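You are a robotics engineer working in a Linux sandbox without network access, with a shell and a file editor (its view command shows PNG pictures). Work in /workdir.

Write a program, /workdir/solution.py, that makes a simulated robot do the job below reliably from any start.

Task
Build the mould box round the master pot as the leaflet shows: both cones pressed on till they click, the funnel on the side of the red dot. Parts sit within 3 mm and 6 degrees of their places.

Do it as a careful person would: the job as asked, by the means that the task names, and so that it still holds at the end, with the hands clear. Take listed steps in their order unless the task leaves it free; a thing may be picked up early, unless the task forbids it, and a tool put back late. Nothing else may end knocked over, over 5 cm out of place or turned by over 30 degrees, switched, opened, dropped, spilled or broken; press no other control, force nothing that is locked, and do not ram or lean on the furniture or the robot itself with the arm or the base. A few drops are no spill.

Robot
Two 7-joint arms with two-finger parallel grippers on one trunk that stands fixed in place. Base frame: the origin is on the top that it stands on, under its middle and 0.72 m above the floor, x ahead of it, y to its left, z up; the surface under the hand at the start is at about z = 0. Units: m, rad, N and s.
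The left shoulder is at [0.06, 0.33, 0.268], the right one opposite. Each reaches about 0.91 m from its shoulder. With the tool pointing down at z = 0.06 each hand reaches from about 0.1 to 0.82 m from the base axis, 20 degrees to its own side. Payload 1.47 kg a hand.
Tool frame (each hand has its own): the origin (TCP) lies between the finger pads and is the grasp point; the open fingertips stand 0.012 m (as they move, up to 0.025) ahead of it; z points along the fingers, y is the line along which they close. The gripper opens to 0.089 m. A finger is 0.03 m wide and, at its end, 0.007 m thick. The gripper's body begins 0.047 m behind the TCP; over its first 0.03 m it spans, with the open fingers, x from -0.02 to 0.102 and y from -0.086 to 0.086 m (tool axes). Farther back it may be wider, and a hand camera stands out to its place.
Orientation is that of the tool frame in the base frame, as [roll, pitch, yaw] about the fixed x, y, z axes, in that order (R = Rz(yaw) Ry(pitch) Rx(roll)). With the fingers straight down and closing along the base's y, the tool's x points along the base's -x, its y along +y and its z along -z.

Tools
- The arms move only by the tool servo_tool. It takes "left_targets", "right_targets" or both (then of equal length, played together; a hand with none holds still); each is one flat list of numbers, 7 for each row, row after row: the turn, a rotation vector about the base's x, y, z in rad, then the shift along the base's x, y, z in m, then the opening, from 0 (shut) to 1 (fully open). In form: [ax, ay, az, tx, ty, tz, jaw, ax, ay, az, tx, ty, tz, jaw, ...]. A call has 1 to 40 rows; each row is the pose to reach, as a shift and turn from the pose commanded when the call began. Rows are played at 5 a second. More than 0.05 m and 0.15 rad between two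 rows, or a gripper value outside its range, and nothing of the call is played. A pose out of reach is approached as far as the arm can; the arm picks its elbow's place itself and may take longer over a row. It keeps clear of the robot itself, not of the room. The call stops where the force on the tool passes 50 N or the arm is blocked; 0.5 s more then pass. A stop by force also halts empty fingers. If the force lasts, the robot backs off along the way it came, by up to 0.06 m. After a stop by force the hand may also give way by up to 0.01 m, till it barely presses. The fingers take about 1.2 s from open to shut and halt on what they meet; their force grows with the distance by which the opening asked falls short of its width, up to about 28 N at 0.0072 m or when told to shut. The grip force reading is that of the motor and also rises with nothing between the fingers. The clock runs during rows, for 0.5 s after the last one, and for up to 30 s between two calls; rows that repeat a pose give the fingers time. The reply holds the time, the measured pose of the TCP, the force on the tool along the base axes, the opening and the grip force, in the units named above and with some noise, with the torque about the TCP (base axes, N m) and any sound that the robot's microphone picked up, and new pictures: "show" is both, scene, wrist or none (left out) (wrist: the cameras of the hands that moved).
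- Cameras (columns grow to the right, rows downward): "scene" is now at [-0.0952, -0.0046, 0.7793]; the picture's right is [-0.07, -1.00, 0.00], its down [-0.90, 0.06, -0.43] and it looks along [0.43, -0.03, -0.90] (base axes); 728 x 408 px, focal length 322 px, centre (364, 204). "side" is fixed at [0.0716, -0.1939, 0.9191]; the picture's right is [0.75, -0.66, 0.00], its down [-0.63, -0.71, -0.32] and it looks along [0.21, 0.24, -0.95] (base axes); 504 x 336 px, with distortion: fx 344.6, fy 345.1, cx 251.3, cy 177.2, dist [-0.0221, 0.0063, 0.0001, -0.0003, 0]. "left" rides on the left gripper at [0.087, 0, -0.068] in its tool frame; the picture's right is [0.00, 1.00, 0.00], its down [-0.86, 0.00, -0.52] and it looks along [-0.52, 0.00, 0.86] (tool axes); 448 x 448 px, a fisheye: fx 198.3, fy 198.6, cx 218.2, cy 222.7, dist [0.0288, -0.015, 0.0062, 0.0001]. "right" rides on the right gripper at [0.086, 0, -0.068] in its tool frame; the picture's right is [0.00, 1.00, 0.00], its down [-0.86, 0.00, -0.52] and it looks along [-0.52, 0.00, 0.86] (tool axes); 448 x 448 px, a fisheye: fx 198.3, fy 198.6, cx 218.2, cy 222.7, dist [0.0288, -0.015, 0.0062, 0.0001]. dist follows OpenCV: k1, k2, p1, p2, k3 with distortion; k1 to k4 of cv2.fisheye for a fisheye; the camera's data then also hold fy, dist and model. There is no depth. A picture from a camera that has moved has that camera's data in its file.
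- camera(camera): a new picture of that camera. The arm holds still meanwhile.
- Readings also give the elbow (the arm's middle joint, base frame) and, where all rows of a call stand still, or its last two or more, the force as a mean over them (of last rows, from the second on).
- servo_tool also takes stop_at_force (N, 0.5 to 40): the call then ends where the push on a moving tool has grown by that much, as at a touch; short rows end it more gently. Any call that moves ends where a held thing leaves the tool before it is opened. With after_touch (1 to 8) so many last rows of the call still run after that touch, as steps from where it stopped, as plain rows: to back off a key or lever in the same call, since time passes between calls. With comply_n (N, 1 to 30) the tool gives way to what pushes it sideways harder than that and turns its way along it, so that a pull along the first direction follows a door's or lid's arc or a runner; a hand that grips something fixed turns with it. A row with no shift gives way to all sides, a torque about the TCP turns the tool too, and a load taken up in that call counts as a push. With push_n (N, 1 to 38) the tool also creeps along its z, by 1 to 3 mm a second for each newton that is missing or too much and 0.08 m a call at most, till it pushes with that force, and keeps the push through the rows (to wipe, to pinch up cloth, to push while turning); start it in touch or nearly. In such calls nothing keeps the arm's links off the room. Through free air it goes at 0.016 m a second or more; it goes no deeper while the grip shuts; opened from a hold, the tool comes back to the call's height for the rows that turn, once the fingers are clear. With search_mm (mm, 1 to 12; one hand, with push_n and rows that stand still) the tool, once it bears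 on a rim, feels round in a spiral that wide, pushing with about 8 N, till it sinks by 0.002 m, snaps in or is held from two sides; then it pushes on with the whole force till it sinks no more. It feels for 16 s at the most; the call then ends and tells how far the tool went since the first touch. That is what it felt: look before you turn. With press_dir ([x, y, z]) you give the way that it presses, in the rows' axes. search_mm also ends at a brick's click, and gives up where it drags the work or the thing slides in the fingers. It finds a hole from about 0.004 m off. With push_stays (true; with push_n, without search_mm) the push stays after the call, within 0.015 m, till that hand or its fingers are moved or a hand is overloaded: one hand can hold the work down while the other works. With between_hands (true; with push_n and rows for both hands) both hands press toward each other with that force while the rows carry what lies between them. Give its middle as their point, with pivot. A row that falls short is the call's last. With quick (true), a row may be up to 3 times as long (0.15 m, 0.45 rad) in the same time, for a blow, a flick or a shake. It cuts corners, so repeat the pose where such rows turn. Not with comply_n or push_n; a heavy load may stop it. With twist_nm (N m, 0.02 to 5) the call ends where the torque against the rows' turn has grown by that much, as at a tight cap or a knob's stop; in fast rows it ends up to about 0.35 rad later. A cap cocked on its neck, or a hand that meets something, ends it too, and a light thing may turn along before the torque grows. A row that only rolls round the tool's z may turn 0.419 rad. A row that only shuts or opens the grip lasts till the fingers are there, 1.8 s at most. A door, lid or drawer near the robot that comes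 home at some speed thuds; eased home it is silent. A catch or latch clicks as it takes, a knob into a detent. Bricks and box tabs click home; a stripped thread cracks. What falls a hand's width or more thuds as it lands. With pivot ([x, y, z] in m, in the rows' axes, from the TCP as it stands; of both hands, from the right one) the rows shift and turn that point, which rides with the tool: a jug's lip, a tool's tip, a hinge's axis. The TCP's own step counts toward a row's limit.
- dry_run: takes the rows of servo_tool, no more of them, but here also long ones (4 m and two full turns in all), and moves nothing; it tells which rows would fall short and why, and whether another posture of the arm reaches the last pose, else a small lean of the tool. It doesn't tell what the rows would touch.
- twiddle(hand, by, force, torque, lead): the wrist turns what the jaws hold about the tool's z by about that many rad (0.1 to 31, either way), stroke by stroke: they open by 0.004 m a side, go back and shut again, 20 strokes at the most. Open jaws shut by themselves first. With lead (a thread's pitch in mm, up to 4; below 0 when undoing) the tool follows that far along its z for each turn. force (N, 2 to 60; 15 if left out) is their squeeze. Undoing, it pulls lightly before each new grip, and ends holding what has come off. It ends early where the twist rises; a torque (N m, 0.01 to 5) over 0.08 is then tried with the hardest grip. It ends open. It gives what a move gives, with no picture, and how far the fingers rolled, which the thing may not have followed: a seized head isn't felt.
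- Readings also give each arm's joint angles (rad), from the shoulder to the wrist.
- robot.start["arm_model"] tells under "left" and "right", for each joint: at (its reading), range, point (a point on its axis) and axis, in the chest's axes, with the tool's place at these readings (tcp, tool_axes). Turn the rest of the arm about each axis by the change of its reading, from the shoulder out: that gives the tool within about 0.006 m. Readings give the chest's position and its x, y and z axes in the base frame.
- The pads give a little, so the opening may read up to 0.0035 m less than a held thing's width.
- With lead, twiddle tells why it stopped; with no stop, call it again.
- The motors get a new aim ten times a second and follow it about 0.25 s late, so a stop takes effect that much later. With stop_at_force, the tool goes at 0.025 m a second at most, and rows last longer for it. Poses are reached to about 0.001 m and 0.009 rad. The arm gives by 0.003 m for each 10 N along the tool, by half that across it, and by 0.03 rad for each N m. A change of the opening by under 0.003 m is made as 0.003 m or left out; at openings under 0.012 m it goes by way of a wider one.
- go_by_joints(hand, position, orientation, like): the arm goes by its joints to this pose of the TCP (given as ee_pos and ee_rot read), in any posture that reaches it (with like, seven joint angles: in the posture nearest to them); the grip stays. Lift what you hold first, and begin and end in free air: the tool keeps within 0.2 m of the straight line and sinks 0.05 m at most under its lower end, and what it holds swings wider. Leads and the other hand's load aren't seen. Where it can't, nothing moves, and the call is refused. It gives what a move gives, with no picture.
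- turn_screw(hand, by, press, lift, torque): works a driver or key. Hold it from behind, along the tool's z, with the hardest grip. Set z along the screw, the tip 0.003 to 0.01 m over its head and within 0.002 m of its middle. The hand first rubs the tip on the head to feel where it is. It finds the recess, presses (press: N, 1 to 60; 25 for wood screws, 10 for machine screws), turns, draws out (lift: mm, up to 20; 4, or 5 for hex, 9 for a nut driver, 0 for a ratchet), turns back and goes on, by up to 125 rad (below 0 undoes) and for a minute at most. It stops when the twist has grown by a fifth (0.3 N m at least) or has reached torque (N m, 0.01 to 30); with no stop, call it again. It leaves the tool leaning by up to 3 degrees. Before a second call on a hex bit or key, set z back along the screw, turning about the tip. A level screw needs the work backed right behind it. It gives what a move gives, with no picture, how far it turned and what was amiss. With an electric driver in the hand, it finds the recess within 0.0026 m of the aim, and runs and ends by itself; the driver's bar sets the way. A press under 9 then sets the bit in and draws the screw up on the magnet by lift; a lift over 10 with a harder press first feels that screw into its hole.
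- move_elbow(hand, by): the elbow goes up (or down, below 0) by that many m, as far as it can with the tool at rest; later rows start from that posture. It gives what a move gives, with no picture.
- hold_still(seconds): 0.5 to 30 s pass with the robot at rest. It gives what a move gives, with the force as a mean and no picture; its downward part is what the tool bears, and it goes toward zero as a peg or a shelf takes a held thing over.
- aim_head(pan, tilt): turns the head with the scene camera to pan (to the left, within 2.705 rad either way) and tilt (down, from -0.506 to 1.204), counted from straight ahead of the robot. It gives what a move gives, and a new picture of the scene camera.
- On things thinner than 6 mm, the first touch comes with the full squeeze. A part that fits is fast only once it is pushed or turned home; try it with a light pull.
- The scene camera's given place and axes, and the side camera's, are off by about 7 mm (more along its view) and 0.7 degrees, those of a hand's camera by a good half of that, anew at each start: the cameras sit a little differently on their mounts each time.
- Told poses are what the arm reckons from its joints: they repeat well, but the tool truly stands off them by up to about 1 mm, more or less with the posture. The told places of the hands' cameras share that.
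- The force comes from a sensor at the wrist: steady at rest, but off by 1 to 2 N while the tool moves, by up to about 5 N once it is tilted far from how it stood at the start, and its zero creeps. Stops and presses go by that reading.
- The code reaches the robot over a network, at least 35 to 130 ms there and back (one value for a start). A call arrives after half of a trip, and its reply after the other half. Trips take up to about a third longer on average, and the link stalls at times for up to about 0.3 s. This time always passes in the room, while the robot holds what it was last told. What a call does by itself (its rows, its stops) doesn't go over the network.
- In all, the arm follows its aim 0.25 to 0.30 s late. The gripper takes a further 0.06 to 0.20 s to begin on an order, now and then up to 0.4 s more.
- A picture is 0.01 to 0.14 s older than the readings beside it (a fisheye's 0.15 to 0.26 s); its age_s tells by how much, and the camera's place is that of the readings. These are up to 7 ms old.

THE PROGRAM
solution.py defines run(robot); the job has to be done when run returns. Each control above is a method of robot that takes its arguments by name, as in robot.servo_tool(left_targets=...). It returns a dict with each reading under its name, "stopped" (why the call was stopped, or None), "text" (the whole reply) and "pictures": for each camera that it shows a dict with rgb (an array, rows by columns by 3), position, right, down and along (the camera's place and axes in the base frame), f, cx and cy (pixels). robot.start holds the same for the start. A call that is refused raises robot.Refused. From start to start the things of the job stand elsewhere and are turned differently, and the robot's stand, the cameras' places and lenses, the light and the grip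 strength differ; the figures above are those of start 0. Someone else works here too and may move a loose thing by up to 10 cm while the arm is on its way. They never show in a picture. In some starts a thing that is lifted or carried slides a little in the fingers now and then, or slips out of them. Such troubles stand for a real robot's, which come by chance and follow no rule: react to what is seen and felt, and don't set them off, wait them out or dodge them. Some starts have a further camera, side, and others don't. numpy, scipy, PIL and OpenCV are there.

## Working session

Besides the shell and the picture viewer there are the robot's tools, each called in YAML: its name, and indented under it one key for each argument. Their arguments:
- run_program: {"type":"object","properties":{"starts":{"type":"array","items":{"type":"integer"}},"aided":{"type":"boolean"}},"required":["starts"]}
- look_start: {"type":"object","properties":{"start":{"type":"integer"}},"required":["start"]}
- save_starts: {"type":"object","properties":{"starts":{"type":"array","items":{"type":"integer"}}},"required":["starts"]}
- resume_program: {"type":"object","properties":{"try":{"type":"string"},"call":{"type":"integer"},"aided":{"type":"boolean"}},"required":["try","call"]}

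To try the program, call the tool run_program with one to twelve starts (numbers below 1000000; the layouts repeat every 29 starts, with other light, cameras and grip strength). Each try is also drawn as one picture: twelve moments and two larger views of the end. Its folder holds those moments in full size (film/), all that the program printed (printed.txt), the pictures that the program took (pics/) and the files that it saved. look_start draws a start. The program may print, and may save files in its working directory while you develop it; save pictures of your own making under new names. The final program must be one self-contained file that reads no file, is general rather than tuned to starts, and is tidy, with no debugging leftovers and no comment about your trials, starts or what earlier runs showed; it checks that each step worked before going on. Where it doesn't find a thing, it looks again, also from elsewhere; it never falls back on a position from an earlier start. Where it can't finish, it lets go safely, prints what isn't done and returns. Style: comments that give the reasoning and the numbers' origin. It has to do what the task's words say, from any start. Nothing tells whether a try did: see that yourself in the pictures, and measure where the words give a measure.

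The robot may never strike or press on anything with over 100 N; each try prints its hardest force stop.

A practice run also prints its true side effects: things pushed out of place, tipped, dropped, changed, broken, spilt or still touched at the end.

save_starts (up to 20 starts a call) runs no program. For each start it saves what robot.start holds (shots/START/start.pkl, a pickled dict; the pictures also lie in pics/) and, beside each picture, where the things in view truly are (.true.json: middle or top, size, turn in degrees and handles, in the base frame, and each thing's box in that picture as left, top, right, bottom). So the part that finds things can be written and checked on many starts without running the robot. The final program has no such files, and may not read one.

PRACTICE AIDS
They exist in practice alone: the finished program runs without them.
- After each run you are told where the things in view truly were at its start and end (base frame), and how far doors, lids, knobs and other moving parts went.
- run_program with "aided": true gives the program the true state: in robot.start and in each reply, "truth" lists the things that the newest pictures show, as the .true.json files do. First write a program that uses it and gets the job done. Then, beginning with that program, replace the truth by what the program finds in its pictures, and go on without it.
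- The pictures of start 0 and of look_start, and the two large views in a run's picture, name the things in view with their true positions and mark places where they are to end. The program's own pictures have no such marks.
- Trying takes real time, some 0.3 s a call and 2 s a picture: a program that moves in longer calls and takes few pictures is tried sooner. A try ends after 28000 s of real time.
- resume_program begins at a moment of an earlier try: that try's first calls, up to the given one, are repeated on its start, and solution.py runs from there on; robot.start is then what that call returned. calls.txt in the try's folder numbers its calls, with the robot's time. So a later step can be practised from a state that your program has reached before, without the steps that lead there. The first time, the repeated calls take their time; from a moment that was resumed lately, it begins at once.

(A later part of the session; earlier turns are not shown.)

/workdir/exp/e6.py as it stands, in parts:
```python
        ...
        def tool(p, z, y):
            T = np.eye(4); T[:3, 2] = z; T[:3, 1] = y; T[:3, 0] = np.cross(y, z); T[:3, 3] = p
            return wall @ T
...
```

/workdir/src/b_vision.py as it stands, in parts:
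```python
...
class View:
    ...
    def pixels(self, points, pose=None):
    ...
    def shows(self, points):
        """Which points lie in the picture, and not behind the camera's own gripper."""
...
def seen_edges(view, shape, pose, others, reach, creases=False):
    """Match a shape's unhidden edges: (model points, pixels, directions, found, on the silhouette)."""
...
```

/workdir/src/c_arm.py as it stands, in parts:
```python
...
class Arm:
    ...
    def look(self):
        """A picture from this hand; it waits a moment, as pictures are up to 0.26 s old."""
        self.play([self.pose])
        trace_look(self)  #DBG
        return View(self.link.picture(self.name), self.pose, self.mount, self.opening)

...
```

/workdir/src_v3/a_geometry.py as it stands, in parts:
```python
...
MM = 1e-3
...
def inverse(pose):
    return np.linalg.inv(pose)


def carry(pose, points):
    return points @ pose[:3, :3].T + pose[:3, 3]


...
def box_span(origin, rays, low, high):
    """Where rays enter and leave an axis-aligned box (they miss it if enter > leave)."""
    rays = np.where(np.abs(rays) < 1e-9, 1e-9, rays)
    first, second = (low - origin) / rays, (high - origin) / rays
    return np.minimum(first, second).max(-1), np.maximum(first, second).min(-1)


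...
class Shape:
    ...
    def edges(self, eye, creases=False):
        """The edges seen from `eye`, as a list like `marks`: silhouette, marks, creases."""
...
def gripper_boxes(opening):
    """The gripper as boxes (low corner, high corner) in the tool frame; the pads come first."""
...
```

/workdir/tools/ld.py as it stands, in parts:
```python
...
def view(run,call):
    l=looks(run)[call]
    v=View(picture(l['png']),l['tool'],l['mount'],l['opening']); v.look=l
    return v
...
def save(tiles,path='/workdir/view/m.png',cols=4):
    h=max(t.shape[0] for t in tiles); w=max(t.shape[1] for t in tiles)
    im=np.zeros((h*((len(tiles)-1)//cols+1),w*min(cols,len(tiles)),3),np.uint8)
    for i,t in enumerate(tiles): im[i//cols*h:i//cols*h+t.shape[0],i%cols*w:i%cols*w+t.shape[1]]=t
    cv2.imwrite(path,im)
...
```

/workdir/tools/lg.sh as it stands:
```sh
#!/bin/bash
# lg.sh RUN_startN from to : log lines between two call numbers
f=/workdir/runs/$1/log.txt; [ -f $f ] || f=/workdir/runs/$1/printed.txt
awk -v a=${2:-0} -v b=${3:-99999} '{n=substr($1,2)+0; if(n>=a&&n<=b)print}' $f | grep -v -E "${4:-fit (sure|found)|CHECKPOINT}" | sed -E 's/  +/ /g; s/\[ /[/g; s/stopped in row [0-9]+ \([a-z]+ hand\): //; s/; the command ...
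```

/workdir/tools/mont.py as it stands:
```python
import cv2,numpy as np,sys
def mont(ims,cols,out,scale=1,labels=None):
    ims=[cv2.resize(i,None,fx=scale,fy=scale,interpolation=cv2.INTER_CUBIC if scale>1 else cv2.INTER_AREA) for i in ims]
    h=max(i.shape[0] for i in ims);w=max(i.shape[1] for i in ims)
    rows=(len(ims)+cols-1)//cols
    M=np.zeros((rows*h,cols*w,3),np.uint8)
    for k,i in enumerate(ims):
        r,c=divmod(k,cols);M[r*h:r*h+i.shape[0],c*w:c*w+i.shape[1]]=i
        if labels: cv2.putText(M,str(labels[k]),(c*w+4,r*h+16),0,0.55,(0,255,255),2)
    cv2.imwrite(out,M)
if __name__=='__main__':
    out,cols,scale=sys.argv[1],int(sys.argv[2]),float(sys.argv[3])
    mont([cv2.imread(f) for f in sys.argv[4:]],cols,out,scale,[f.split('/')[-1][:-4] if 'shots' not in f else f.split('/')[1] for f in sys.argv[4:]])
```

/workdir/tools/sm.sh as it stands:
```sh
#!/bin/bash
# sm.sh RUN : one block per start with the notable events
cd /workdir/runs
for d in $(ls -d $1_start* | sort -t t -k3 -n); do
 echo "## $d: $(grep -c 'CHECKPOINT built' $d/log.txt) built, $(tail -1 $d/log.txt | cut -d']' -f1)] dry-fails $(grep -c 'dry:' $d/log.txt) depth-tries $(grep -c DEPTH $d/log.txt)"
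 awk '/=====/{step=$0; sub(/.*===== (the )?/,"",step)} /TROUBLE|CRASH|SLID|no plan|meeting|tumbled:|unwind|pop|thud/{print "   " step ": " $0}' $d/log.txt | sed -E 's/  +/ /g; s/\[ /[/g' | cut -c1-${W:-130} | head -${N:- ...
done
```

```bash
cd /workdir && N=14 tools/sm.sh 030; ls runs/030_start68 | grep -v -E '^fit_|^state_'; cat runs/030_start68/printed.txt | head
```

```text
## 030_start65: 10 built, [410 526s] dry-fails 3 depth-tries 12
 first cone: [56 98s] unwind right [-0.506 1.049 1.246 2.206 0.241 0.735 -1.929]
 first long wall: [192 260s] fit SLID: x [2.3 0.3 0.9 0.1 -5.5 -1.4 4.2] swell 0.2 merit 0.58 n 107
## 030_start67: 10 built, [431 574s] dry-fails 0 depth-tries 14
 first cone: [34 61s] no plan: refused 0
 second cone: [109 164s] unwind right [2.178 0.284 -1.422 2.365 0.41 0.78 -1.89 ]
## 030_start68: 10 built, [707 879s] dry-fails 0 depth-tries 61
 first cone: [63 115s] unwind left [-0.67 -0.595 1.958 2.421 -0.337 1.272 2.407]
 first long wall: [308 405s] TROUBLE it would not go in
 first long wall: [439 531s] TROUBLE it would not go in
 first long wall: [474 583s] tumbled: [0.54 0.49 0.19 0.15 0.21 0.17 0.09 0.09] [261.6 366.2 4.7] yaw-90.5 lean3.4
 first long wall: [474 583s] fit tumbled: x [-1.7 -5.6 -1.5 -34.2 50.7 11.2] swell -0.4 merit 0.54 n 353
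## 030_start70: 10 built, [502 692s] dry-fails 0 depth-tries 11
 first cone: [60 100s] unwind right [-0.52 0.88 1.108 2.11 0.417 0.967 -2.121]
 first cone: [77 133s] TROUBLE it slipped
 first cone: [96 157s] TROUBLE it could not be made out
 first cone: [115 182s] tumbled: [0.28 0.31 0.47 0.43 0.38 0.63 0.75 0.49] [495 -85 9] h-104 t-85
 first cone: [115 182s] fit tumbled: x [-0.1 -0.2 0.5 5.5 -1.2 1.7] swell -0.2 merit 0.89 n 146
 first cone: [136 217s] unwind right [-0.588 1. 1.196 2.119 0.241 0.922 -1.991]
 first long wall: [280 403s] fit SLID: x [0.5 -0. 0. -5.1 3.8 -0.6 3. ] swell -0.5 merit 0.59 n 125
 funnel: [487 664s] unwind left [-0.475 -0.56 1.227 2.395 0.621 1.047 0.96 ]
## 030_start71: 10 built, [444 580s] dry-fails 0 depth-tries 12
 pot: [142 190s] unwind right [-0.443 -0.086 1.347 2.445 0.124 0.726 -1.545]
 weight pin: [330 415s] no plan: refused 0
## 030_start73: 10 built, [463 615s] dry-fails 3 depth-tries 16
 first cone: [56 95s] unwind right [-0.679 1.147 1.346 2.457 0.148 0.349 -1.772]
 second cone: [99 164s] no plan: refused 2
## 030_start74: 10 built, [443 588s] dry-fails 0 depth-tries 11
 second cone: [108 157s] unwind right [-0.541 0.749 1.141 2.281 0.583 0.895 -2.231]
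 bridge: [305 396s] TROUBLE the fingers touched something on the way to it
 bridge: [324 418s] tumbled: [0.64 0.37 0.4 0.64 0.33 0.63 0.38 0.29] [397.9 -231. -0.1] yaw-133.6 lean1.2
 bridge: [324 418s] fit tumbled: x [-0.5 0.6 -0.1 14.3 16. 0.7] swell -0.1 merit 0.74 n 528
 funnel: [428 559s] unwind left [-0.384 -0.88 1.18 2.478 0.852 1.239 0.773]
## 030_start82: 10 built, [425 584s] dry-fails 1 depth-tries 13
calls.txt
film
film.png
log.txt
looks.pkl
pics
printed.txt
solution.py
The mould box is built.
finished, real 744s
```

```bash
cd /workdir && tools/lg.sh 030_start68 195 330 "CHECKPOINT|fit plate" | head -70
```

```text
[197 298s] plan left cost 4.7 pick [263 385 86] h-90 t20 open 22 place [331 169 86] h-90 t20 refused 0
[200 305s] fit found: x [0.4 -0.8 0.3 -0.5 -0.2 -0.8] swell -0.2 merit 0.72 n 120
[207 314s] gripped 6.1 of 6; off [-0.5 0.6 0.7] F [0. 0.4 0.8]
[208 316s] route vias 0 rows 13 top 0.201
[212 320s] fit held: x [-0.4 0. 0.4 3.9 -50.9 4.3 0. ] swell -0.2 merit 0.59 n 143
[215 322s] fit held: x [-0.3 0.1 0.3 2.2 -50.2 4.1 0. ] swell -0.2 merit 0.61 n 142
[219 326s] DEPTH LONG_WALL 3 N [-0.6 0.3 13.7]
[220 328s] DEPTH LONG_WALL 10 N [0.3 1.3 6. ]
[223 329s] fit held: x [-0.1 0. 0.2 2.9 -43.3 4.2 0. ] swell -0.3 merit 0.61 n 144
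[226 332s] DEPTH LONG_WALL 3 N [1.6 -0.6 14.2]
[227 333s] DEPTH LONG_WALL 10 N [1.4 -0.1 13.4]
[230 335s] fit held: x [-0.4 0. 0. 2.8 -54.7 5. 0. ] swell -0.2 merit 0.62 n 141
[234 339s] DEPTH LONG_WALL 3 N [-0.2 1.3 6.7]
[235 341s] DEPTH LONG_WALL 10 N [-0.2 1.6 6.2]
[238 342s] fit held: x [-0.4 0.1 0.1 2.9 -52.8 3.7 0. ] swell -0.2 merit 0.57 n 142
[242 346s] DEPTH LONG_WALL 3 N [-0.5 -1.6 7.8]
[243 348s] DEPTH LONG_WALL 10 N [-0.2 -0.8 6. ]
[246 349s] fit held: x [0.1 0. 0.3 2.7 -33.3 4.5 0. ] swell -0.2 merit 0.58 n 144
[250 353s] DEPTH LONG_WALL 3 N [1. 1. 13.8]
[251 355s] DEPTH LONG_WALL 10 N [-0.1 1.1 6.6]
[254 356s] fit held: x [-0.1 0. 0.1 1.6 -37. 4.7 0. ] swell -0.2 merit 0.57 n 144
[258 361s] DEPTH LONG_WALL 3 N [-0.8 0.8 6.4]
[259 362s] DEPTH LONG_WALL 10 N [-0.5 1.6 5.7]
[262 364s] fit held: x [-0. 0. 0.2 2.5 -38.1 4.2 0. ] swell -0.1 merit 0.55 n 144
[266 368s] DEPTH LONG_WALL 3 N [0.2 -1.1 13.6]
[267 370s] DEPTH LONG_WALL 10 N [0.3 -0.9 6.1]
[270 371s] fit held: x [0.2 -0. 0.2 2.5 -31. 5.9 0. ] swell -0.3 merit 0.60 n 144
[274 375s] DEPTH LONG_WALL 3 N [3.5 0.4 14.3]
[275 376s] DEPTH LONG_WALL 10 N [3.1 -0. 13.7]
[278 378s] fit held: x [-0.1 0.1 -0. 4.1 -42.3 4. 0. ] swell -0.3 merit 0.59 n 143
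[282 382s] DEPTH LONG_WALL 3 N [-1. 1.8 5.1]
[283 384s] DEPTH LONG_WALL 10 N [-1.4 2.4 4.9]
[286 385s] fit held: x [-0. 0.1 0. 3.8 -42. 1.9 0. ] swell -0.2 merit 0.50 n 143
[290 389s] DEPTH LONG_WALL 3 N [1.3 -2.1 14. ]
[291 390s] DEPTH LONG_WALL 10 N [0.7 -2.5 13.8]
[294 392s] fit held: x [-0.1 0.1 -0.1 5.2 -46.4 3.7 -0. ] swell -0.3 merit 0.60 n 142
[298 396s] DEPTH LONG_WALL 3 N [1.6 1.9 13.7]
[299 397s] DEPTH LONG_WALL 10 N [1.6 2.3 13.9]
[302 398s] fit held: x [-0.3 0.1 -0.3 3.6 -48.3 2.8 -0. ] swell -0.2 merit 0.60 n 142
[306 403s] DEPTH LONG_WALL 3 N [-1.2 -1.6 7.5]
[307 404s] DEPTH LONG_WALL 10 N [-0.9 -2.1 4.7]
[308 405s] TROUBLE it would not go in
[309 408s] route vias 0 rows 12 top 0.191
[313 412s] fit held: x [0.6 -0.2 -0.7 7.1 -16.8 6.1 -0. ] swell -0.4 merit 0.60 n 145
[316 414s] fit held: x [0.5 -0.2 -0.6 8.1 -20.3 6.5 -0. ] swell -0.3 merit 0.60 n 145
[320 418s] DEPTH LONG_WALL 3 N [-0.5 0.8 2.8]
[325 423s] fit seated: x [-1.3 -0.1 -0.2 3.2 -2.8 -2. ] swell -0.2 merit 0.70 n 120
[325 423s] 308 picks
[327 423s] plan left cost 3.6 pick [263 385 86] h-90 t20 open 22 place [331 169 86] h-90 t20 refused 0
[330 431s] fit found: x [-0.3 -1.4 0.4 2. 1.7 -1.7] swell -0.3 merit 0.71 n 120
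```

```bash
cd /workdir && tools/lg.sh 030_start74 280 330 "CHECKPOINT" | head -40
```

```text
[282 365s] fit held: x [-2.4 -0. -1.4 1.8 4.4 12.4 -0. ] swell -0.3 merit 0.77 n 107
[282 365s] fit plate: x [-0.4 -0.5 -0.6 0.3 -0.2 -6. ] swell -0.1 merit 0.67 n 277
[285 368s] fit held: x [-2. -0.1 -1.9 2.4 9.2 12.7 -0. ] swell -0.3 merit 0.81 n 107
[285 368s] fit plate: x [-0.7 -0.5 -0.7 -0.2 1.6 -5.3] swell -0.1 merit 0.69 n 265
[289 377s] DEPTH SHORT_WALL 3 N [-0. -0.1 2.1]
[294 381s] fit seated: x [0. 0.3 0.1 2.2 11.7 -9.5] swell 0.1 merit 0.84 n 99
[294 381s] ===== the bridge
[298 387s] fit sure: x [-0. 0. 0. 0. -0. 0.1] swell -0.1 merit 0.78 n 133
[298 387s] map FUNNEL[149 -52] l0 y-13 g1 e[1 1 0] | PIN[2 -172] l90 y49 g0 | BRIDGE[399 -180] l0 y-133 g2 e[1 1 0] ; all: BFHP
[298 387s] 190 picks
[300 387s] plan right cost 1.5 pick [399 -180 31] h47 t-0 open 50 place [287 51 103] h90 t0 refused 0
[303 392s] fit found: x [-0.8 -0.3 -0. -0. 0. 0.1] swell -0.1 merit 0.75 n 134
[305 396s] TROUBLE the fingers touched something on the way to it
[308 400s] map BRIDGE[398 -231] l0 y-133 g1 e[0 0 0] | PIN[36 -157] l90 y-176 g0 ; all: BFHP
[312 404s] fit sure: x [-0. 0. -0. -0. -0. 0.3] swell -0.1 merit 0.80 n 124
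[312 404s] map BRIDGE[399 -232] l0 y-134 g1 e[1 -1 0] | PIN[44 -163] l90 y164 g0 ; all: BFHP
[324 418s] tumbled: [0.64 0.37 0.4 0.64 0.33 0.63 0.38 0.29] [397.9 -231. -0.1] yaw-133.6 lean1.2
[324 418s] fit tumbled: x [-0.5 0.6 -0.1 14.3 16. 0.7] swell -0.1 merit 0.74 n 528
[324 418s] map BRIDGE[398 -231] l1 y-134 g2 e[0 0 0] ; all: BFHP
[324 418s] 206 picks
[326 418s] plan right cost 1.6 pick [398 -231 31] h46 t0 open 50 place [287 51 103] h90 t0 refused 0
[329 428s] fit found: x [-0.4 0.2 -0. 0. -0. -1.9] swell -0.1 merit 0.76 n 134
```

```bash
cd /workdir && ls runs/030_start68/fit_0{200,212,215,223,313,316,325,330}* ; tools/lg.sh 030_start68 330 520 "CHECKPOINT|fit plate" | grep -v "3 N" | head -60; python tools/mont.py view/m.png 4 1.2 runs/030_start68/fit_0{200,212,215,223,313,316,325,330}*
```

```text
runs/030_start68/fit_0200_014_found.jpg
runs/030_start68/fit_0212_015_held.jpg
runs/030_start68/fit_0215_016_held.jpg
runs/030_start68/fit_0223_017_held.jpg
runs/030_start68/fit_0313_028_held.jpg
runs/030_start68/fit_0316_029_held.jpg
runs/030_start68/fit_0325_030_seated.jpg
runs/030_start68/fit_0330_031_found.jpg
[330 431s] fit found: x [-0.3 -1.4 0.4 2. 1.7 -1.7] swell -0.3 merit 0.71 n 120
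[337 440s] gripped 6.1 of 6; off [-0.3 0.3 0.2] F [0. -0.1 0.9]
[338 441s] route vias 0 rows 13 top 0.202
[342 445s] fit held: x [-0.8 0.2 0.5 0.9 -41.9 -0.4 0. ] swell -0.3 merit 0.58 n 142
[345 448s] fit held: x [-0.8 0.2 0.6 -0.1 -42.3 -1.1 0. ] swell -0.2 merit 0.58 n 142
[350 453s] DEPTH LONG_WALL 10 N [0.3 1.2 6.8]
[353 455s] fit held: x [-0.8 0.1 0.5 0.7 -44.8 -0.7 0. ] swell -0.3 merit 0.57 n 142
[358 460s] DEPTH LONG_WALL 10 N [0.9 1.2 6.3]
[361 462s] fit held: x [-0.8 0.1 0.5 -0.4 -44. -0. 0. ] swell -0.3 merit 0.62 n 142
[366 468s] DEPTH LONG_WALL 10 N [-0.4 1.3 5.7]
[369 470s] fit held: x [-0.7 0.3 1. 0.5 -33.4 -2.3 0. ] swell -0.3 merit 0.59 n 143
[374 475s] DEPTH LONG_WALL 10 N [-0.9 -0.5 6.7]
[377 477s] fit held: x [-0.6 0.2 0.5 -0. -36.5 -1. 0. ] swell -0.2 merit 0.57 n 142
[382 482s] DEPTH LONG_WALL 10 N [1. 0.5 13.5]
[385 483s] fit held: x [-0.6 0.1 0. 0.1 -40.9 0.3 0. ] swell -0.3 merit 0.59 n 142
[390 489s] DEPTH LONG_WALL 10 N [-0.5 1.1 6.8]
[393 491s] fit held: x [-0.7 0.2 0.2 -0.2 -40.3 -1.4 0. ] swell -0.2 merit 0.55 n 142
[398 496s] DEPTH LONG_WALL 10 N [0.8 -1.2 13.5]
[401 497s] fit held: x [-0.9 0.2 -0.1 -0.2 -53.1 -0.7 0. ] swell -0.3 merit 0.61 n 142
[406 502s] DEPTH LONG_WALL 10 N [3. 0.4 14. ]
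[409 504s] fit held: x [-1.3 0.1 -0.5 -1.5 -75.1 -0.7 -0. ] swell -0.3 merit 0.61 n 141
[414 510s] DEPTH LONG_WALL 10 N [-0.9 2. 6.4]
[417 511s] fit held: x [-1.2 0.1 -0.3 0.4 -74.1 -0.3 -0. ] swell -0.3 merit 0.58 n 141
[422 517s] DEPTH LONG_WALL 10 N [0.5 -1.9 7.7]
[425 518s] fit held: x [-1.1 0.1 -0.3 -1.5 -65.2 0.4 -0. ] swell -0.2 merit 0.62 n 141
[430 523s] DEPTH LONG_WALL 10 N [2. 2.2 14. ]
[433 525s] fit held: x [-1.2 0.2 -0.6 -1.2 -72.6 -0.9 -0. ] swell -0.3 merit 0.65 n 141
[438 531s] DEPTH LONG_WALL 10 N [-1.2 -2. 7. ]
[439 531s] TROUBLE it would not go in
[440 534s] route vias 0 rows 12 top 0.191
[444 538s] fit held: x [-0.2 -0.1 -1.2 4.5 -23.9 1.4 -0. ] swell -0.5 merit 0.60 n 142
[447 540s] fit held: x [-0.4 -0.1 -0.9 4.3 -41.2 1.1 -0. ] swell -0.5 merit 0.58 n 142
[456 549s] fit seated: x [-2.8 0.7 -0.4 0.8 -14.9 -8.5] swell 0.1 merit 0.33 n 113
[460 553s] map PIN[137 83] l90 y168 g1 e[0 -1 0] | LONG_WALL[258 364] l0 y90 g0 ; all: BFHLP
[474 583s] tumbled: [0.54 0.49 0.19 0.15 0.21 0.17 0.09 0.09] [261.6 366.2 4.7] yaw-90.5 lean3.4
[474 583s] fit tumbled: x [-1.7 -5.6 -1.5 -34.2 50.7 11.2] swell -0.4 merit 0.54 n 353
[474 583s] map LONG_WALL[259 366] l3 y-90 g2 e[0 0 1] ; all: BFHLP
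[474 583s] 308 picks
[476 583s] plan left cost 4.9 pick [257 399 86] h-90 t20 open 22 place [331 182 86] h-90 t20 refused 0
[479 596s] fit found: x [0. 0.3 0.1 6.2 0.9 -0.6] swell -0.2 merit 0.73 n 120
[486 605s] gripped 6.1 of 6; off [-0.4 0.1 -0.2] F [0. 0.7 1.3]
[487 606s] route vias 0 rows 13 top 0.202
[491 610s] fit held: x [-0.3 0. 0. 4.2 -22.3 -4.3 0. ] swell -0.5 merit 0.57 n 147
[494 612s] fit held: x [-0.4 0. 0.1 4.5 -27.5 -3.8 0. ] swell -0.5 merit 0.58 n 146
[503 621s] fit seated: x [0.5 0.5 0.3 6.7 -2.8 -3.5] swell -0.1 merit 0.77 n 119
[503 621s] ===== the second long wall
[503 621s] 312 picks
[505 621s] plan left cost 6.9 pick [208 426 85] h90 t-30 open 22 place [243 90 85] h-90 t-30 refused 0
[509 632s] fit found: x [0.1 -1.2 0.2 1.6 -1.2 2.2] swell -0.2 merit 0.80 n 126
[516 641s] gripped 6.1 of 6; off [0.5 0. 0.1] F [0.4 0.6 2. ]
[517 642s] route vias 0 rows 32 top 0.175
```

View /workdir/view/m.png

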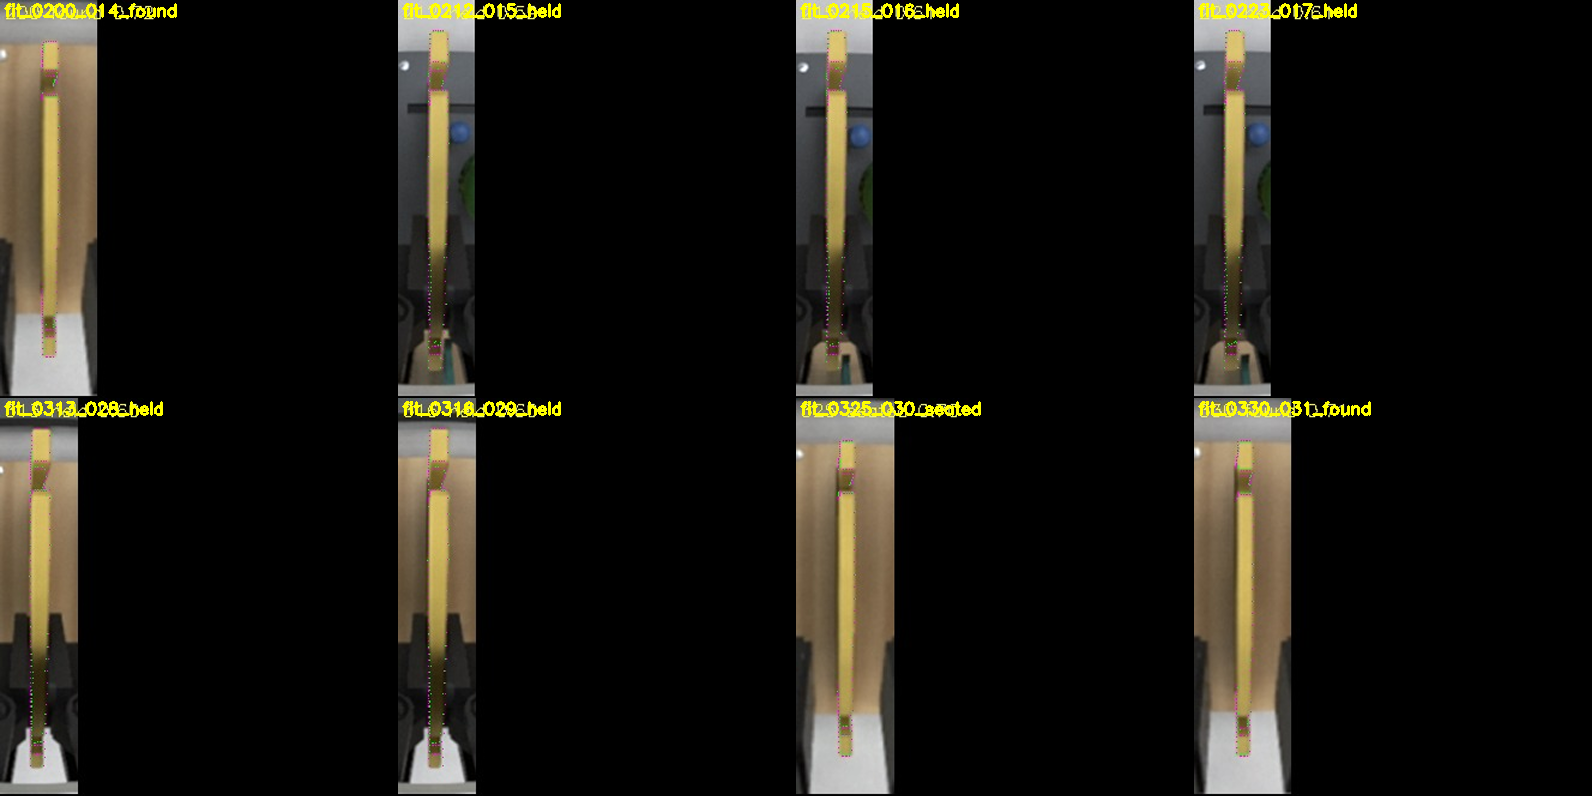

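```bash
cd /workdir && cat > tools/walls.py <<'EOF'
import sys,re,glob
for run in sys.argv[1:]:
  for d in sorted(glob.glob(f'runs/{run}_start*')):
    step='';cur=None
    def flush():
        if cur and 'wall' in cur['step'] and cur['held']:
            print(d[5:].replace('_start','/'),cur['step'][4:].replace('first ','1').replace('second ','2').replace(' wall',''),cur['plan'],'pitch',' '.join(cur['held'][:4]),'| z',' '.join(cur['depth'][:7]),f"({len(cur['depth'])})" if len(cur['depth'])>7 else '')
    for l in open(d+'/log.txt'):
        if '=====' in l: flush();cur=None;step=l.split('===== ')[1].strip()
        m=re.search(r'plan (\w)\w+ cost \S+ pick .*? t(-?\d+) open',l)
        if m: flush();cur=dict(step=step,plan=f't{m[2]}',held=[],depth=[])
        m=re.search(r'fit (held|SLID): x \[(.*?)\]',l)
        if m and cur:
            x=[float(v) for v in m[2].split()]
            cur['held'].append(f"S{x[6]:.0f}:" if m[1]=='SLID' else f'{x[4]:.0f}')
        m=re.search(r'DEPTH \S+ (\d+) N \[(.*?)\]',l)
        if m and cur: cur['depth'].append(f'{float(m[2].split()[2]):.0f}')
    flush()
EOF
python tools/walls.py 028 029 030 | sort -s -k2,2 | awk '{printf "%-75s%s",$0,(NR%2?"":"\n")}'
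```

```text
028/18 1long t20 pitch S5: -26 1 | z -3                                    028/2 1long t-0 pitch 3 -1 | z 12 0                                        
028/4 1long t-0 pitch 2 2 | z -0                                           029/11 1long t0 pitch -2 -3 | z 0                                          
029/18 1long t20 pitch -28 S9: -52 | z -4                                  029/23 1long t20 pitch -57 -50 S5: 46 | z 10 6 5 5 -3                      
029/25 1long t0 pitch -1 -5 | z 9 -0                                       029/26 1long t-0 pitch 2 1 | z -0                                          
029/5 1long t0 pitch 2 1 | z 10 -0                                         030/65 1long t20 pitch S4: -6 -1 | z 6 -4                                  
030/67 1long t-0 pitch 3 4 | z 10 0                                        030/68 1long t20 pitch -51 -50 -43 -55 | z 14 6 14 13 7 6 8 (25)           
030/68 1long t20 pitch -42 -42 -45 -44 | z 8 7 14 6 7 6 8 (25)             030/68 1long t20 pitch -22 -28 | z 2                                       
030/70 1long t-0 pitch S3: 4 5 | z 0                                       030/71 1long t0 pitch -0 -0 | z 9 -1                                       
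030/73 1long t20 pitch -42 -36 32 | z 9 8 10 1                             030/74 1long t0 pitch 15 11 | z 1                                          
030/82 1long t0 pitch 2 1 | z 10 -0                                        028/18 1short t0 pitch -10 -0 | z 1                                        
028/2 1short t-0 pitch -9 -10 | z 2                                        028/4 1short t-0 pitch -4 -1 | z 1                                         
029/11 1short t-0 pitch -8 -10 -8 | z 10 9 10 1                            029/18 1short t-0 pitch -2 -14 | z 2                                       
029/23 1short t-0 pitch -9 -10 | z 1                                       029/25 1short t0 pitch -7 -3 | z 1                                         
029/26 1short t-0 pitch -8 -7 | z 13 1                                     029/5 1short t0 pitch 0 1 | z 2                                            
030/65 1short t0 pitch -2 -5 | z 11 1                                      030/67 1short t-0 pitch -7 -7 | z 11 2                                     
030/68 1short t0 pitch -5 -0 | z 1                                         030/70 1short t-0 pitch -8 -2 | z 1                                        
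030/71 1short t0 pitch -9 -10 | z 2                                        030/73 1short t0 pitch -9 -7 | z 11 1                                      
030/74 1short t0 pitch -9 -11 | z 13 2                                     030/82 1short t0 pitch -1 4 | z 1                                          
028/18 2long t-30 pitch -8 -19 | z 11 0                                    028/2 2long t-15 pitch -4 -1 | z 9 -1                                      
028/4 2long t-0 pitch 6 7 | z 0                                            029/11 2long t0 pitch -4 -7 | z 9 -0                                       
029/18 2long t-30 pitch -20 -44 -76 11 | z 22 22 24 24 24 24               029/18 2long t-0 pitch -2 -2 | z -5                                        
029/23 2long t60 pitch -16 -11 | z 2                                       029/25 2long t-15 pitch 15 14 | z 0                                        
029/26 2long t-0 pitch 3 2 | z -1                                          029/5 2long t0 pitch 2 1 | z -0                                            
030/65 2long t-30 pitch -3 -3 | z 1                                        030/67 2long t-0 pitch 2 -0 | z 10 -1                                      
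030/68 2long t-30 pitch -1 3 | z 11 1                                      030/70 2long t-0 pitch 7 5 | z 0                                           
030/71 2long t0 pitch 5 -0 | z -1                                          030/73 2long t-30 pitch -3 -5 | z 10 0                                     
030/74 2long t0 pitch -24 -24 | z 0                                        030/82 2long t0 pitch -18 -18 | z 5 4                                      
028/18 2short t0 pitch -7 2 -6 -6 | z 11 11 12 12 2                        028/2 2short t-0 pitch 5 4 | z 10 1                                        
028/4 2short t0 pitch -13 -4 | z 2                                         029/11 2short t-0 pitch -8 -8 | z 1                                        
029/18 2short t-0 pitch -8 -10 | z 1                                       029/23 2short t-0 pitch -0 -11 -4 -3 | z 10 9 26 12 2                      
029/25 2short t0 pitch -7 -5 | z 12 1                                      029/26 2short t-0 pitch -6 -6 | z 10 1                                     
029/5 2short t0 pitch -4 -4 | z 2                                          030/65 2short t0 pitch -7 -0 | z 0                                         
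030/67 2short t-0 pitch -7 -8 | z 11 1                                     030/68 2short t-0 pitch -4 -0 | z 1                                        
030/70 2short t-0 pitch -9 -10 | z 11 2                                    030/71 2short t0 pitch -14 -16 | z 9 0                                     
030/73 2short t0 pitch -11 -6 | z 1                                        030/74 2short t0 pitch 4 9 | z 2                                           
030/82 2short t0 pitch -8 -1 | z 2                                         
```

```bash
cd /workdir && cat > /tmp/a.py <<'EOF'
from tools.ld import *
v=view('030_start68',212)
shape,held,w=v.look['load']
pose=v.tool@held
m=seen_edges(v,shape,pose,[],4,True)
pts,pix,across,found,outer=m
miss=((v.pixels(carry(pose,pts))-pix)*across).sum(1)
for p,q,a,f,o,e in zip(pts,pix,across,found,outer,miss):
    if abs(a[1])>0.7: print(np.round(p*1000,1),np.round(q,1),f,o,round(e,2))
im=bgr(v)
P=v.pixels(carry(pose,pts))
tiles=[]
for lo in ((185,int(P[:,1].min())-10),(185,int(P[:,1].max())-70)):
    lo=np.array(lo);sc=10
    t=cv2.resize(im[lo[1]:lo[1]+80,lo[0]:lo[0]+70],None,fx=sc,fy=sc,interpolation=cv2.INTER_CUBIC)
    for pts_,c in ((pix[found],(0,255,0)),(P,(255,0,255))):
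        for q in pts_: cv2.circle(t,tuple(int(a) for a in np.round((q-lo+.5)*sc-.5)),2,c,-1)
    tiles.append(t)
save(tiles)
EOF
python /tmp/a.py
```

```text
[70.  -1.8 84. ] [228.4 106.1] True True 0.16
[70.  -0.9 84. ] [226.4 106.1] True True 0.15
[70.  0. 84.] [224.3 105.9] True True -0.01
[70.   0.9 84. ] [222.3 105.8] True True -0.1
[70.   1.8 84. ] [220.3 106.2] True True 0.24
[49.5 -1.8 80. ] [228.2 150.9] True True -0.8
[58.  -1.8 84. ] [228.6 129.4] True False 1.91
[58.  -0.9 84. ] [226.6 129.2] True False 2.12
[58.  0. 84.] [224.5 129.2] True False 2.11
[58.   0.9 84. ] [222.5 129.3] True False 1.94
[58.   1.8 84. ] [220.4 129.4] True False 1.81
[56.5 -1.8 80. ] [228.2 135.5] True False 1.21
[56.5 -0.9 80. ] [226.2 136. ] True False 0.67
[56.5  0.  80. ] [224.3 135.1] True False 1.62
[56.5  0.9 80. ] [222.3 135.5] True False 1.2
[56.5  1.8 80. ] [220.3 135.8] True False 0.81
[48.  -1.8 84. ] [228.7 150.4] True False -3.28
[48.  -0.9 84. ] [226.6 150.3] True False -3.32
[48.  0. 84.] [224.6 150.3] True False -3.3
[48.   0.9 84. ] [222.5 150.3] True False -3.3
[48.   1.8 84. ] [220.5 150.4] True False -3.26
[-56.5  -1.8  80. ] [225.9 341.9] True False -0.58
[-56.5  -0.9  80. ] [224.4 341.9] True False -0.56
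[-56.5   0.   80. ] [223. 340.] True False -2.43
[-56.5   0.9  80. ] [221.5 340.3] True False -2.22
[-56.5   1.8  80. ] [220.1 342.4] True False -0.06
[-58.   -1.8  84. ] [226.1 349.5] True False -0.79
[-58.   -0.9  84. ] [224.6 349.6] True False -0.9
[-58.   0.  84.] [223.1 349.7] True False -0.96
[-58.    0.9  84. ] [221.6 349.7] True False -0.95
[-58.    1.8  84. ] [220.1 349.8] True False -1.01
```

View /workdir/view/m.png

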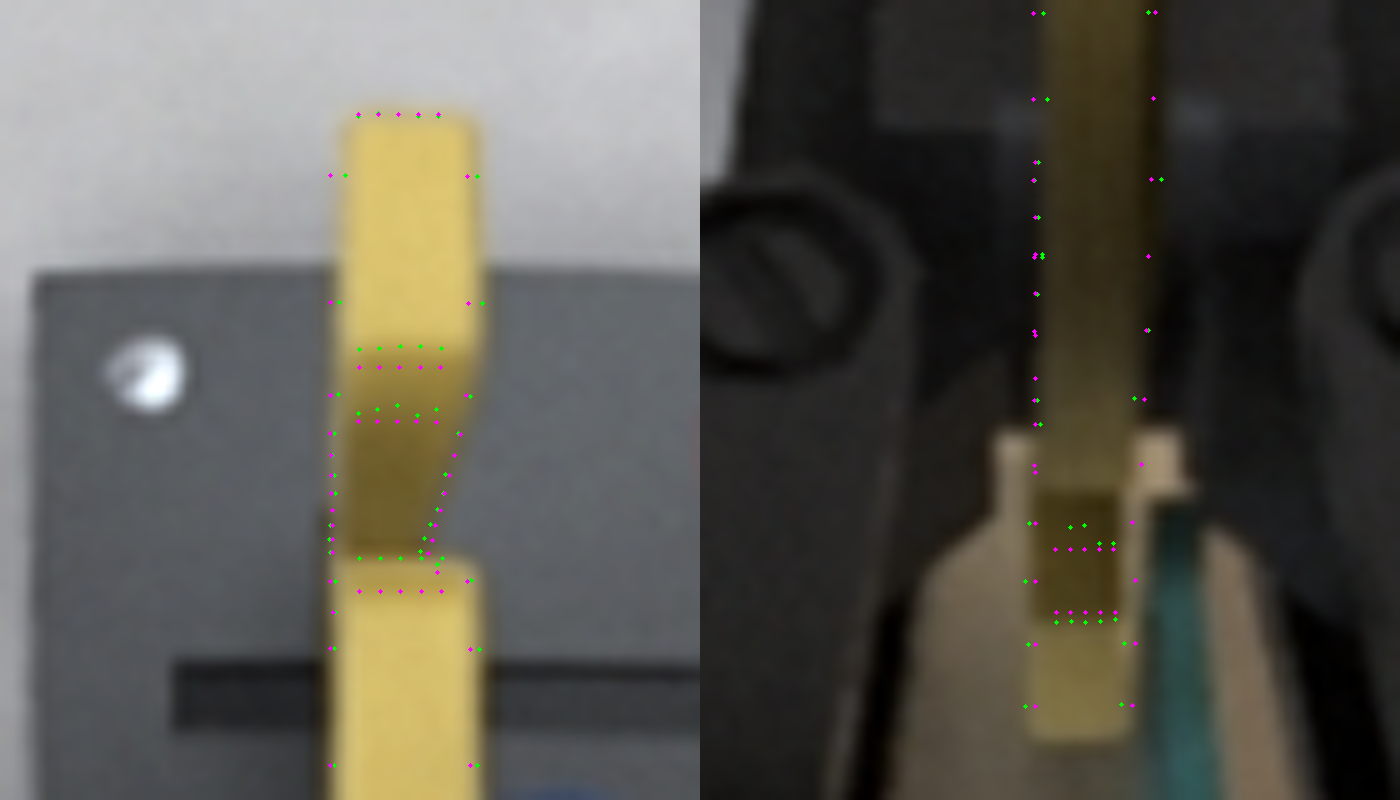

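```bash
cd /workdir && cat > /tmp/a.py <<'EOF'
from tools.ld import *
v=view('030_start68',212)
shape,held,w=v.look['load']
pose=v.tool@held
print(np.round(carry(held,np.array([[-.07,0,.084],[.07,0,.084],[-.07,0,0]]))*1000,1), np.round(carry(inverse(pose),v.eye)*1000))
eye=carry(inverse(pose),v.eye)
for tint,p,t,o in shape.edges(eye,True):
    k=np.abs(t[:,1])>.9
    print(tint,np.unique(np.round(p[k][:,[0,2]]*1000,1),axis=0).tolist())
P=carry(pose,np.array([[-.0705,0,.084]]))
print(v.shows(P),v.pixels(P))
back=inverse(v.tool); e=carry(back,v.eye)
boxes=gripper_boxes(v.opening+2*MM)[:9]
print(box_span(e,(carry(back,P)-e)[...,None,:],boxes[:,0],boxes[:,1]))
save([cv2.resize(bgr(v),None,fx=2,fy=2)])
EOF
python /tmp/a.py
```

```text
[[-46.5  -0.  -18.7]
 [ 85.   -0.   29.4]
 [-75.4   0.5  60.2]] [ 35.   3. 170.]
yellow [[-70.0, 84.0], [-48.0, 84.0], [49.5, 80.0], [70.0, 84.0]]
crease [[-58.0, 84.0], [-56.5, 80.0], [48.0, 84.0], [56.5, 80.0], [58.0, 84.0]]
[False] [[222.84796184 361.4813113 ]]
(array([[2.26126615, 1.52586631, 2.26126615, 0.9637714 , 2.26126615, 0.51769056, 2.26126615, 0.57216291, 0.37761881]]), array([[ 0.75114349, -0.25775487,  0.75114349, -0.25775487,  0.75114349, -0.25775487,  0.67148205, -0.25775487,  0.36684391]]))
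```

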